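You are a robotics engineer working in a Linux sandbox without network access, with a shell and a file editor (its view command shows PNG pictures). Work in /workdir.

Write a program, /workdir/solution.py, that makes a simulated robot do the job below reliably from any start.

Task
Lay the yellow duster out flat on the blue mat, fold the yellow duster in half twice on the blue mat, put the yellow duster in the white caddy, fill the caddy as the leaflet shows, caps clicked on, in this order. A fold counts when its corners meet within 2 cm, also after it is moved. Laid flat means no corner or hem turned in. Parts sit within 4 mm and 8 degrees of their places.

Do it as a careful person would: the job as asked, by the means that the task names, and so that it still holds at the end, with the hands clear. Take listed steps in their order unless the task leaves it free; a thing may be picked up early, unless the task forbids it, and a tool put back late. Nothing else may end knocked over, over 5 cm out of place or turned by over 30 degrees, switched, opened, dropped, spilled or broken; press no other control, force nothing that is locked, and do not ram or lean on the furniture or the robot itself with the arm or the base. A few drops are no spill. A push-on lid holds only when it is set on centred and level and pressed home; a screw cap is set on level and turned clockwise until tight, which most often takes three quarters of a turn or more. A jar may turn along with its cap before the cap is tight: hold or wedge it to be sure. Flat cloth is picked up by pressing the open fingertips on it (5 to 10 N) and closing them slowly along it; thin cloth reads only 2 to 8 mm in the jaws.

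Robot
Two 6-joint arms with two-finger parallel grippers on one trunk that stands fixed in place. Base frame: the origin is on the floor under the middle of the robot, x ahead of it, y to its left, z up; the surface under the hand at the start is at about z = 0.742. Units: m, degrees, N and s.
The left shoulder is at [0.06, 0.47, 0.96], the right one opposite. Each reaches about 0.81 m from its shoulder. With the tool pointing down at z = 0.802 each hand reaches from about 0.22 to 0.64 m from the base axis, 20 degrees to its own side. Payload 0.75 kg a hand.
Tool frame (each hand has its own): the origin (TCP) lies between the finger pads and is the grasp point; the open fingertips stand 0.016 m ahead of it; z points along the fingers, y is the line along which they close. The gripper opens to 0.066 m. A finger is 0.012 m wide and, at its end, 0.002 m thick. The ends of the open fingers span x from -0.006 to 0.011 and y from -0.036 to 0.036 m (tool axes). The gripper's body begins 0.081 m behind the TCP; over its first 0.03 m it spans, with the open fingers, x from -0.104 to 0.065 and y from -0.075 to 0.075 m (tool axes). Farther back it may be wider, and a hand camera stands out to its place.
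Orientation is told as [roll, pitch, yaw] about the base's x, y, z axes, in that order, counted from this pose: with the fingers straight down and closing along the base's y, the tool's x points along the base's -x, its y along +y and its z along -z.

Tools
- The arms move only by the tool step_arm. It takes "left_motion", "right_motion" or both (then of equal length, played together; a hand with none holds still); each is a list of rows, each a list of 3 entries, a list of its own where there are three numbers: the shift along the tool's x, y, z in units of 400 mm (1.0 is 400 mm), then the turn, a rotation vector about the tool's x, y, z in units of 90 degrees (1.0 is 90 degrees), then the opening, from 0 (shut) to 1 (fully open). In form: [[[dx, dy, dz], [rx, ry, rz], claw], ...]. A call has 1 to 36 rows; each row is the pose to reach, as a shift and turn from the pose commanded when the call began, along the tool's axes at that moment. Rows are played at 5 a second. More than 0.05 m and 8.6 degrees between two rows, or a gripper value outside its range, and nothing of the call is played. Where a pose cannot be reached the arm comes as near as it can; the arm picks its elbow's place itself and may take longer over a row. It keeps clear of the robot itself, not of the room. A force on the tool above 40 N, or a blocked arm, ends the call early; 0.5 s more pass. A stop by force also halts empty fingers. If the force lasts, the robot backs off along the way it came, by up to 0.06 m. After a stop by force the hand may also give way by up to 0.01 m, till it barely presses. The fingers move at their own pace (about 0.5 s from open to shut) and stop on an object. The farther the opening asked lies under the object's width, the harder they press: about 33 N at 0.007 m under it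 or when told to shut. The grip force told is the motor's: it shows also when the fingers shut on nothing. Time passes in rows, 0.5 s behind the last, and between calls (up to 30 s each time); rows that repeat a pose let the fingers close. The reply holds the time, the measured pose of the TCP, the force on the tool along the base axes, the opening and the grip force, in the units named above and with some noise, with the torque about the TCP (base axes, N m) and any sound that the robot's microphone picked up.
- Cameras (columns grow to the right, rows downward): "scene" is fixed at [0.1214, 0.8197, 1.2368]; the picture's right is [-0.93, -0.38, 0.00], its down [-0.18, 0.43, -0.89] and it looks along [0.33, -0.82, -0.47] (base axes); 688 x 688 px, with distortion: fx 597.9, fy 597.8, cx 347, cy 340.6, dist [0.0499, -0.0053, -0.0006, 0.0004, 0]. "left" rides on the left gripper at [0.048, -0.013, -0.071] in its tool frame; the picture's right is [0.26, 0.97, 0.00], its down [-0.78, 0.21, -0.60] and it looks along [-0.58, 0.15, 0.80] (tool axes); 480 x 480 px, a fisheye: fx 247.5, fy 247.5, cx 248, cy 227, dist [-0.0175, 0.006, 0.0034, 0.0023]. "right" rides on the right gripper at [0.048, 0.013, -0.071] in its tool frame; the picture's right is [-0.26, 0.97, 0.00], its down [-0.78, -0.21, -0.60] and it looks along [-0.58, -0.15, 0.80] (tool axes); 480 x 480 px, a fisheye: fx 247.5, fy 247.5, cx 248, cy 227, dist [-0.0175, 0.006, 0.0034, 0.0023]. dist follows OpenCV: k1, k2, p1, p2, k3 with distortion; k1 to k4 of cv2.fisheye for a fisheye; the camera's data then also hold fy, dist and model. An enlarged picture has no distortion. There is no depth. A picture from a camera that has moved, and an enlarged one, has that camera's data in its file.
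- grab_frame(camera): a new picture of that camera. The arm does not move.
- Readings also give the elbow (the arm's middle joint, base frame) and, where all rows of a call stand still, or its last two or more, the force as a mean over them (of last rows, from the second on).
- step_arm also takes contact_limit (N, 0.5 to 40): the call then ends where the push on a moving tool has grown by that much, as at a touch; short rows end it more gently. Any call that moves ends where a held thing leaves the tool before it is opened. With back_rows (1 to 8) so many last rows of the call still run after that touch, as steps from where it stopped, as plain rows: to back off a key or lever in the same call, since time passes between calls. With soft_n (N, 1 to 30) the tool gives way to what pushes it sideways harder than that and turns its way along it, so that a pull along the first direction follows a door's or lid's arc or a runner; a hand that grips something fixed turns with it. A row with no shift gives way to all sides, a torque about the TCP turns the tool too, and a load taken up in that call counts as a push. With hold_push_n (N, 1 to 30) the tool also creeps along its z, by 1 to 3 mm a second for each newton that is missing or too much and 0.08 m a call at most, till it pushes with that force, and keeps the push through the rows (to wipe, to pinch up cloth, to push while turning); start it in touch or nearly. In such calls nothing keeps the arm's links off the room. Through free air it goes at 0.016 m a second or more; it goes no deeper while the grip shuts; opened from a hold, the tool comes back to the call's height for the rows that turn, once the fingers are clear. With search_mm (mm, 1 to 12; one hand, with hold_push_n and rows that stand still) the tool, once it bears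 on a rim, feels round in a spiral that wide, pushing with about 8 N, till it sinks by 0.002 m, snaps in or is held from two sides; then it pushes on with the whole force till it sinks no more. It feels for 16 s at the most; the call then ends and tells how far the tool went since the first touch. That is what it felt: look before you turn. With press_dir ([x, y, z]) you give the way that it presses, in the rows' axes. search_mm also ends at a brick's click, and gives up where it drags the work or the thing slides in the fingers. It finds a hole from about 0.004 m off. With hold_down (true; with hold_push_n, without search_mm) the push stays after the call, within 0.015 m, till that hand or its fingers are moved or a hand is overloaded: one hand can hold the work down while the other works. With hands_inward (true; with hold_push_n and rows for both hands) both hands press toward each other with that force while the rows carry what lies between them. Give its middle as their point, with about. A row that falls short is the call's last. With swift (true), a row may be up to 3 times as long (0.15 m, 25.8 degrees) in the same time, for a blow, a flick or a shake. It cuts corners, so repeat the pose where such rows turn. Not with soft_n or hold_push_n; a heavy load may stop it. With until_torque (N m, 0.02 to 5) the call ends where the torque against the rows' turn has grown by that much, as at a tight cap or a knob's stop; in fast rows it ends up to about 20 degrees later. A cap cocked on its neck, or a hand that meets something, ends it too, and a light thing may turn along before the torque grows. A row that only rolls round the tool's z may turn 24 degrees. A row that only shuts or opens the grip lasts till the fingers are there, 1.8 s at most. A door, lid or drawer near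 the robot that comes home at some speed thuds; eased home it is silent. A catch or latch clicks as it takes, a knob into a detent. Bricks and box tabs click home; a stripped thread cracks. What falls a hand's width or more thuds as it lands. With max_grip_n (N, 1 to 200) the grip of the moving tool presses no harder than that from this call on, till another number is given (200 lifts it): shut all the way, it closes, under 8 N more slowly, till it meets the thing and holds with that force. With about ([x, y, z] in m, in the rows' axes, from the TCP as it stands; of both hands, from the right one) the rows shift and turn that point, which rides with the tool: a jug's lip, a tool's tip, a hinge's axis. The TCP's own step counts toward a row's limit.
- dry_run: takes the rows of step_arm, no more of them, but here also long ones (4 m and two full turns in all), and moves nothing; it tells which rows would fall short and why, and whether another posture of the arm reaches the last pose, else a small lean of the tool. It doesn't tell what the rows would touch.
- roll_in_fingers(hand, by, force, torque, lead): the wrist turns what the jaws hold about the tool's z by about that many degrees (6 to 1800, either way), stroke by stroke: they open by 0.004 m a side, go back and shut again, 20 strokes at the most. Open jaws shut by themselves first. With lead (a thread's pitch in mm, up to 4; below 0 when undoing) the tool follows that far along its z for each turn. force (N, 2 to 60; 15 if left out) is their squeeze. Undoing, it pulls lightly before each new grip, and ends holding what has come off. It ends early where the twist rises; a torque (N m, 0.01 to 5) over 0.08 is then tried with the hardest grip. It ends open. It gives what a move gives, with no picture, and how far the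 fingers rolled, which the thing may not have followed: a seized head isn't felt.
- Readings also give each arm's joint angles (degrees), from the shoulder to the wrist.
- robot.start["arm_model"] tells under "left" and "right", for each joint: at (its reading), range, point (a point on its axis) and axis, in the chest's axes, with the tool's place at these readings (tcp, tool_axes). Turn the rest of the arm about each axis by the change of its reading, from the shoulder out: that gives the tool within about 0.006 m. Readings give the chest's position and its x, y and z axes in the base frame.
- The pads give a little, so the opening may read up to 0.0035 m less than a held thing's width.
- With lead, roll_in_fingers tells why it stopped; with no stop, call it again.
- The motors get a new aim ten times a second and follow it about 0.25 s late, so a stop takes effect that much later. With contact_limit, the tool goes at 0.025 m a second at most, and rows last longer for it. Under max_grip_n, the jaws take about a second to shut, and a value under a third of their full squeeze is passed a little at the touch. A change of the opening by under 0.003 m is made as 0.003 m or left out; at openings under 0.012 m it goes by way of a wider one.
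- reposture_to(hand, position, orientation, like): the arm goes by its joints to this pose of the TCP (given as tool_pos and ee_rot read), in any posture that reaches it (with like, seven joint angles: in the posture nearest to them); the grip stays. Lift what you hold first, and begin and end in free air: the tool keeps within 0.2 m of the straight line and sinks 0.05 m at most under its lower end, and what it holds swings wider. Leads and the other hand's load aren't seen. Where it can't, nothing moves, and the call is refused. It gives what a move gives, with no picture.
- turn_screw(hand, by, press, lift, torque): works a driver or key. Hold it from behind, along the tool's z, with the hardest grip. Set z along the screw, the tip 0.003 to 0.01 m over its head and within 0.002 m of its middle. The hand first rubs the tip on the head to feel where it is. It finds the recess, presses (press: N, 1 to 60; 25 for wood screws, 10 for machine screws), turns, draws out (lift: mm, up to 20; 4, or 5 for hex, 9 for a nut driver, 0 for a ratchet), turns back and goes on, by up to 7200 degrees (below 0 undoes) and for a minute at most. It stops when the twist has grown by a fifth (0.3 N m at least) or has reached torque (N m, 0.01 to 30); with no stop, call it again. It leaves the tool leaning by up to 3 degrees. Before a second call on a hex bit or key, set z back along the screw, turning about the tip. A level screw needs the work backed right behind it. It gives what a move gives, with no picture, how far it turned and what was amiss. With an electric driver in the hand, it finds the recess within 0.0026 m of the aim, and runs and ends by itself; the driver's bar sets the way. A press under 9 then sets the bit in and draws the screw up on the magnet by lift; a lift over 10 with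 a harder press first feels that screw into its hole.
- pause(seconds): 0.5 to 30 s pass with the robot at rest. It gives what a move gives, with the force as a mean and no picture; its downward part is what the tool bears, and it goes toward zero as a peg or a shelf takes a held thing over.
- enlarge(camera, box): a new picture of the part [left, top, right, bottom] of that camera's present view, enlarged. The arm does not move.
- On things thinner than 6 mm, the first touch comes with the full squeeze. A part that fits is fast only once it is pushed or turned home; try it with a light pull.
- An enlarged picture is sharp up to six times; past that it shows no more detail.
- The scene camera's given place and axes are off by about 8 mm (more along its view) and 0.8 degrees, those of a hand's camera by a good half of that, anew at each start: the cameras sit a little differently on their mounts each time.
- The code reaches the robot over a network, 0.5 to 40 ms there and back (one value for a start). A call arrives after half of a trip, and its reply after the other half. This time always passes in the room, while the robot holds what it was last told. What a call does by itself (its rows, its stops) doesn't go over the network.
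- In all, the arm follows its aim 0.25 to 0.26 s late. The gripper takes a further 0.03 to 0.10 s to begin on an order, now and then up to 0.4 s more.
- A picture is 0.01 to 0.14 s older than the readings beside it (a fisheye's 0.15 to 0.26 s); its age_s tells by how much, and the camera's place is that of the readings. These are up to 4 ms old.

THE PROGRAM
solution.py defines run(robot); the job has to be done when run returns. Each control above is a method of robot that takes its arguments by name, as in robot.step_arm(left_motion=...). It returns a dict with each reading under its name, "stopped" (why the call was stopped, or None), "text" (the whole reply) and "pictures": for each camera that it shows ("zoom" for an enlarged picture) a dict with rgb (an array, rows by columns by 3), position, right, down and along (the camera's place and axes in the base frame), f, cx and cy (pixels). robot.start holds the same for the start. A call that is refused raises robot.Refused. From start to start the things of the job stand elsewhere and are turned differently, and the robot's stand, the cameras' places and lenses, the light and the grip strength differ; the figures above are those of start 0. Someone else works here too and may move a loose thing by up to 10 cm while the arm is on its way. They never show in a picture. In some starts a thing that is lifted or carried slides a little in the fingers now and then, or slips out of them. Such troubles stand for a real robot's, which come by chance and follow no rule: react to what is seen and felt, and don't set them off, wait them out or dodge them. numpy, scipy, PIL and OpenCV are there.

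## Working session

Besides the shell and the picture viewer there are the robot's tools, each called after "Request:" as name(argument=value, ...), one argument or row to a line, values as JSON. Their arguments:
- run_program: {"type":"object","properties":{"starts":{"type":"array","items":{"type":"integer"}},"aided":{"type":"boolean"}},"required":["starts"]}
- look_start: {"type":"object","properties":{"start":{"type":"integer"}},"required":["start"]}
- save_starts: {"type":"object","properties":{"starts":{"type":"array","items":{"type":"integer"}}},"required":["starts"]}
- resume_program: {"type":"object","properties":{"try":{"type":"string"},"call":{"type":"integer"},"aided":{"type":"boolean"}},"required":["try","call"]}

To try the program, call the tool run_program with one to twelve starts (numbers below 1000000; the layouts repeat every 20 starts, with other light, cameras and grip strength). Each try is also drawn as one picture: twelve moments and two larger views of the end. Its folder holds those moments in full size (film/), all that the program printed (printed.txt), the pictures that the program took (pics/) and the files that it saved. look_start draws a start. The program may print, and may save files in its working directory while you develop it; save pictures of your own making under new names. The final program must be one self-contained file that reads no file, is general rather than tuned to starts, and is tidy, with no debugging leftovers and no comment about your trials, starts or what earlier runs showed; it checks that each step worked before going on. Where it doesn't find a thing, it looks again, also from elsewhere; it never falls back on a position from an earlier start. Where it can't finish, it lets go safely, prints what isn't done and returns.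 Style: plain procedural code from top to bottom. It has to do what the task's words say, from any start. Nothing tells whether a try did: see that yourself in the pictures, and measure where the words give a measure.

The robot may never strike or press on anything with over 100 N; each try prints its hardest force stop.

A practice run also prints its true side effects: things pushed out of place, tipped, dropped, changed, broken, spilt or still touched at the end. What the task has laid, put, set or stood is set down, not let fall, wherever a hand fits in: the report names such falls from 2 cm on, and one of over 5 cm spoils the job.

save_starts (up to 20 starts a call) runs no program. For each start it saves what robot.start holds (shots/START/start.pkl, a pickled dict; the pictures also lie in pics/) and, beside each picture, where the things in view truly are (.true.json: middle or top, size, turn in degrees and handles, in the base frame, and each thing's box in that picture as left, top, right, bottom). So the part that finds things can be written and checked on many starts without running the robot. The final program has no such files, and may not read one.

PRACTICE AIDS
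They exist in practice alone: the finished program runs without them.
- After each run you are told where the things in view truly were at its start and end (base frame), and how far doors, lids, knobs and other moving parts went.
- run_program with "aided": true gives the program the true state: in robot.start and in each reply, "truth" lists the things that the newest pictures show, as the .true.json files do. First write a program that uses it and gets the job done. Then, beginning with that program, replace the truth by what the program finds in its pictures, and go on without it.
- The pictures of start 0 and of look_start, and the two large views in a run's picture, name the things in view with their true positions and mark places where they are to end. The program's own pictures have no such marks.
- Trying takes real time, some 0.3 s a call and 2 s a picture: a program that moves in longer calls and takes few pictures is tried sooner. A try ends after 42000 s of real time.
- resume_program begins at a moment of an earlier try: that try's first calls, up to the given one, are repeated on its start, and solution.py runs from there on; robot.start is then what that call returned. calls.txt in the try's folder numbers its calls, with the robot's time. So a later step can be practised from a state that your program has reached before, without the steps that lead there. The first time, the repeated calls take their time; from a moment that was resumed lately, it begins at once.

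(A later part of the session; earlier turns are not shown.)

```bash
cd /workdir; sed -i 's/CHECKPOINT FOLD1\\d\\n/CHECKPOINT FOLD1\\d \\d+\\n/' dev/stat40.py; python3 dev/stat40.py '061_*' '045_*'
```

```text
045t5520 130 depth 180 | l short 29: 0>0,0 13>0,0 3>0,0 | r short 29: 0>0,-1 13>0,-1 3>0,-1
045t5520 321 depth 177 | l short 25: 0>0,-1 7>0,-1 0>0,-1 | r short 32: 0>0,1 7>0,1 0>0,1
045t5520 524 depth 177 | l short 30: 0>0,0 7>0,0 0>0,0 | r short 45: 0>0,0 7>0,0 0>0,0
045t5521 137 depth 181 | l short 27: 0>1,0 15>1,0 5>1,0 | r short 28: 0>2,0 15>2,0 5>2,0
045t5521 347 depth 182 | l short 41: 0>0,0 17>0,0 7>0,0 | r short 28: 0>1,0 17>1,0 7>1,0
045t5522 139 depth 191 | l short 26: 0>1,0 35>1,0 25>1,0 | r short 59: 0>0,1 35>0,1 25>0,1
045t5522 325 depth 181 | l short 40: 0>1,0 15>1,0 5>1,0 | r short 27: 0>0,0 15>0,0 5>0,0
045t5522 482 depth 180 | l short 46: 0>0,2 13>0,2 3>0,2 | r short 28: 0>0,2 13>0,2 3>0,2
045t5523 160 depth 181 | l short 27: 0>6,-2 15>6,-2 5>6,-2 | r short 29: 0>0,1 15>0,1 5>0,1
045t5523 366 depth 181 | l short 30: 0>3,3 15>3,3 5>3,3 | r short 53: 0>4,2 15>4,2 5>4,2
045t5524 361 depth 192 | l short 66: 0>-66,-14! 37>2,-2 27>2,-2 | r short 30: 0>0,0 37>0,0 27>0,0
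045t5524 458 depth 181 | l short 27: 0>3,-2 15>3,-2 5>3,-2 | r short 29: 0>0,-2 15>0,-2 5>0,-2
045t5526 129 depth 179 | l short 29: 0>3,-2 11>3,-2 1>3,-2 | r short 39: 0>1,-1 11>1,-1 1>1,-1
045t5528 236 depth 180 | l short 23: 0>0,0 13>0,0 3>0,0 | r short 27: 0>1,1 13>1,1 3>1,1
045t5529 115 depth 176 | l short 30: 0>3,2 5>3,2 0>3,2 | r short 32: 0>0,0 5>0,0 0>0,0
045t5529 328 depth 180 | l short 28: 0>1,0 13>1,0 3>1,0 | r short 26: 0>2,0 13>2,0 3>2,0
045t5529 498 depth 180 | l short 28: 0>1,0 13>1,0 3>1,0 | r short 32: 0>0,0 13>0,0 3>0,0
045t5532 156 depth 190 | l short 61: 0>None 33>None 23>None | l short 61: 0>None 33>None 23>None
045t5532 219 depth 179 | l short 31: 0>8,2 11>8,2 1>8,2 | r short 32: 0>4,-2 11>4,-2 1>4,-2
045t5532 547 depth 180 | l short 27: 0>2,1 13>2,1 3>2,1 | r short 27: 0>2,1 13>2,1 3>2,1
045t5537 135 depth 181 | l short 29: 0>1,-2 15>1,-2 5>1,-2 | r short 25: 0>1,0 15>1,0 5>1,0
045t5537 359 depth 190 | l short 26: 0>4,-2 33>4,-2 23>4,-2 | r short 61: 0>-1,0 33>-1,0 23>-1,0
045t5537 563 depth 180 | l short 28: 0>1,0 13>1,0 3>1,0 | r short 25: 0>2,-1 13>2,-1 3>2,-1
045t5538 148 depth 182 | l short 26: 0>1,-1 17>1,-1 7>1,-1 | r short 28: 0>4,-2 17>4,-2 7>4,-2
045t5538 471 depth 182 | l short 44: 0>2,0 17>2,0 7>2,0 | r short 50: 0>-6,4 17>-6,4 7>-6,4
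045t5550 198 depth 178 | l short 25: 0>0,2 9>0,2 0>0,2 | r short 14: 0>2,1 9>2,1 0>2,1
061t5560 163 depth 180 | l short 27: 0>1,-2 13>1,-2 3>1,-2 | r short 26: 0>1,1 13>1,1 3>1,1
061t5560 460 depth 180 | l short 45: 0>0,-1 13>0,-1 3>0,-1 | r short 41: 0>3,0 13>3,0 3>3,0
061t5561 291 depth 183 | l short 33: 0>2,3 19>2,3 9>2,3 | r short 51: 0>-10,-2 19>-10,-2 9>-10,-2
061t5561 471 depth 180 | l short 35: 0>2,2 13>2,2 3>2,2 | r short 43: 0>-1,0 13>-1,0 3>-1,0
061t5562 181 depth 182 | l short 27: 0>0,1 17>0,1 7>0,1 | r short 46: 0>0,2 17>0,2 7>0,2
061t5563 203 depth 182 | l short 30: 0>0,-1 17>0,-1 7>0,-1 | r short 28: 0>2,3 17>2,3 7>2,3
061t5563 412 depth 181 | l short 30: 0>3,-2 15>3,-2 5>3,-2 | r short 27: 0>2,3 15>2,3 5>2,3
061t5564 192 depth 190 | l short 62: 0>4,-3 33>4,-3 23>4,-3 | r short 41: 0>-41,-11! 33>3,1 23>3,1
061t5564 301 depth 191 | l short 29: 0>0,-2 35>0,-2 25>0,-2 | r short 63: 0>7,2 35>7,2 25>7,2
061t5566 175 depth 178 | l short 29: 0>3,0 9>3,0 0>3,0 | r short 33: 0>4,-3 9>4,-3 0>4,-3
061t5566 425 depth 179 | l short 30: 0>1,0 11>1,0 1>1,0 | r short 29: 0>0,2 11>0,2 1>0,2
061t5568 179 depth 178 | l short 28: 0>2,2 9>2,2 0>2,2 | r short 52: 0>1,1 9>1,1 0>1,1
061t5572 174 depth 181 | l short 27: 0>2,2 15>2,2 5>2,2 | r short 28: 0>0,0 15>0,0 5>0,0
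061t5572 365 depth 177 | l short 14: 0>0,0 7>0,0 0>0,0 | r short 28: 0>1,1 7>1,1 0>1,1
061t5574 136 depth 180 | l short 28: 0>0,4 13>0,4 3>0,4 | r short 28: 0>1,1 13>1,1 3>1,1
061t5574 315 depth 177 | l short 28: 0>2,1 7>2,1 0>2,1 | r short 24: 0>-1,0 7>-1,0 0>-1,0
061t5577 185 depth 180 | l short 28: 0>3,0 13>3,0 3>3,0 | r short 32: 0>0,-1 13>0,-1 3>0,-1
061t5577 463 depth 193 | l short 61: 0>-61,-1! 39>None 30>None | r short 64: 0>0,0 39>0,0 30>0,0
061t5578 423 depth 180 | l short 28: 0>0,1 13>0,1 3>0,1 | r short 28: 0>3,0 13>3,0 3>3,0
```

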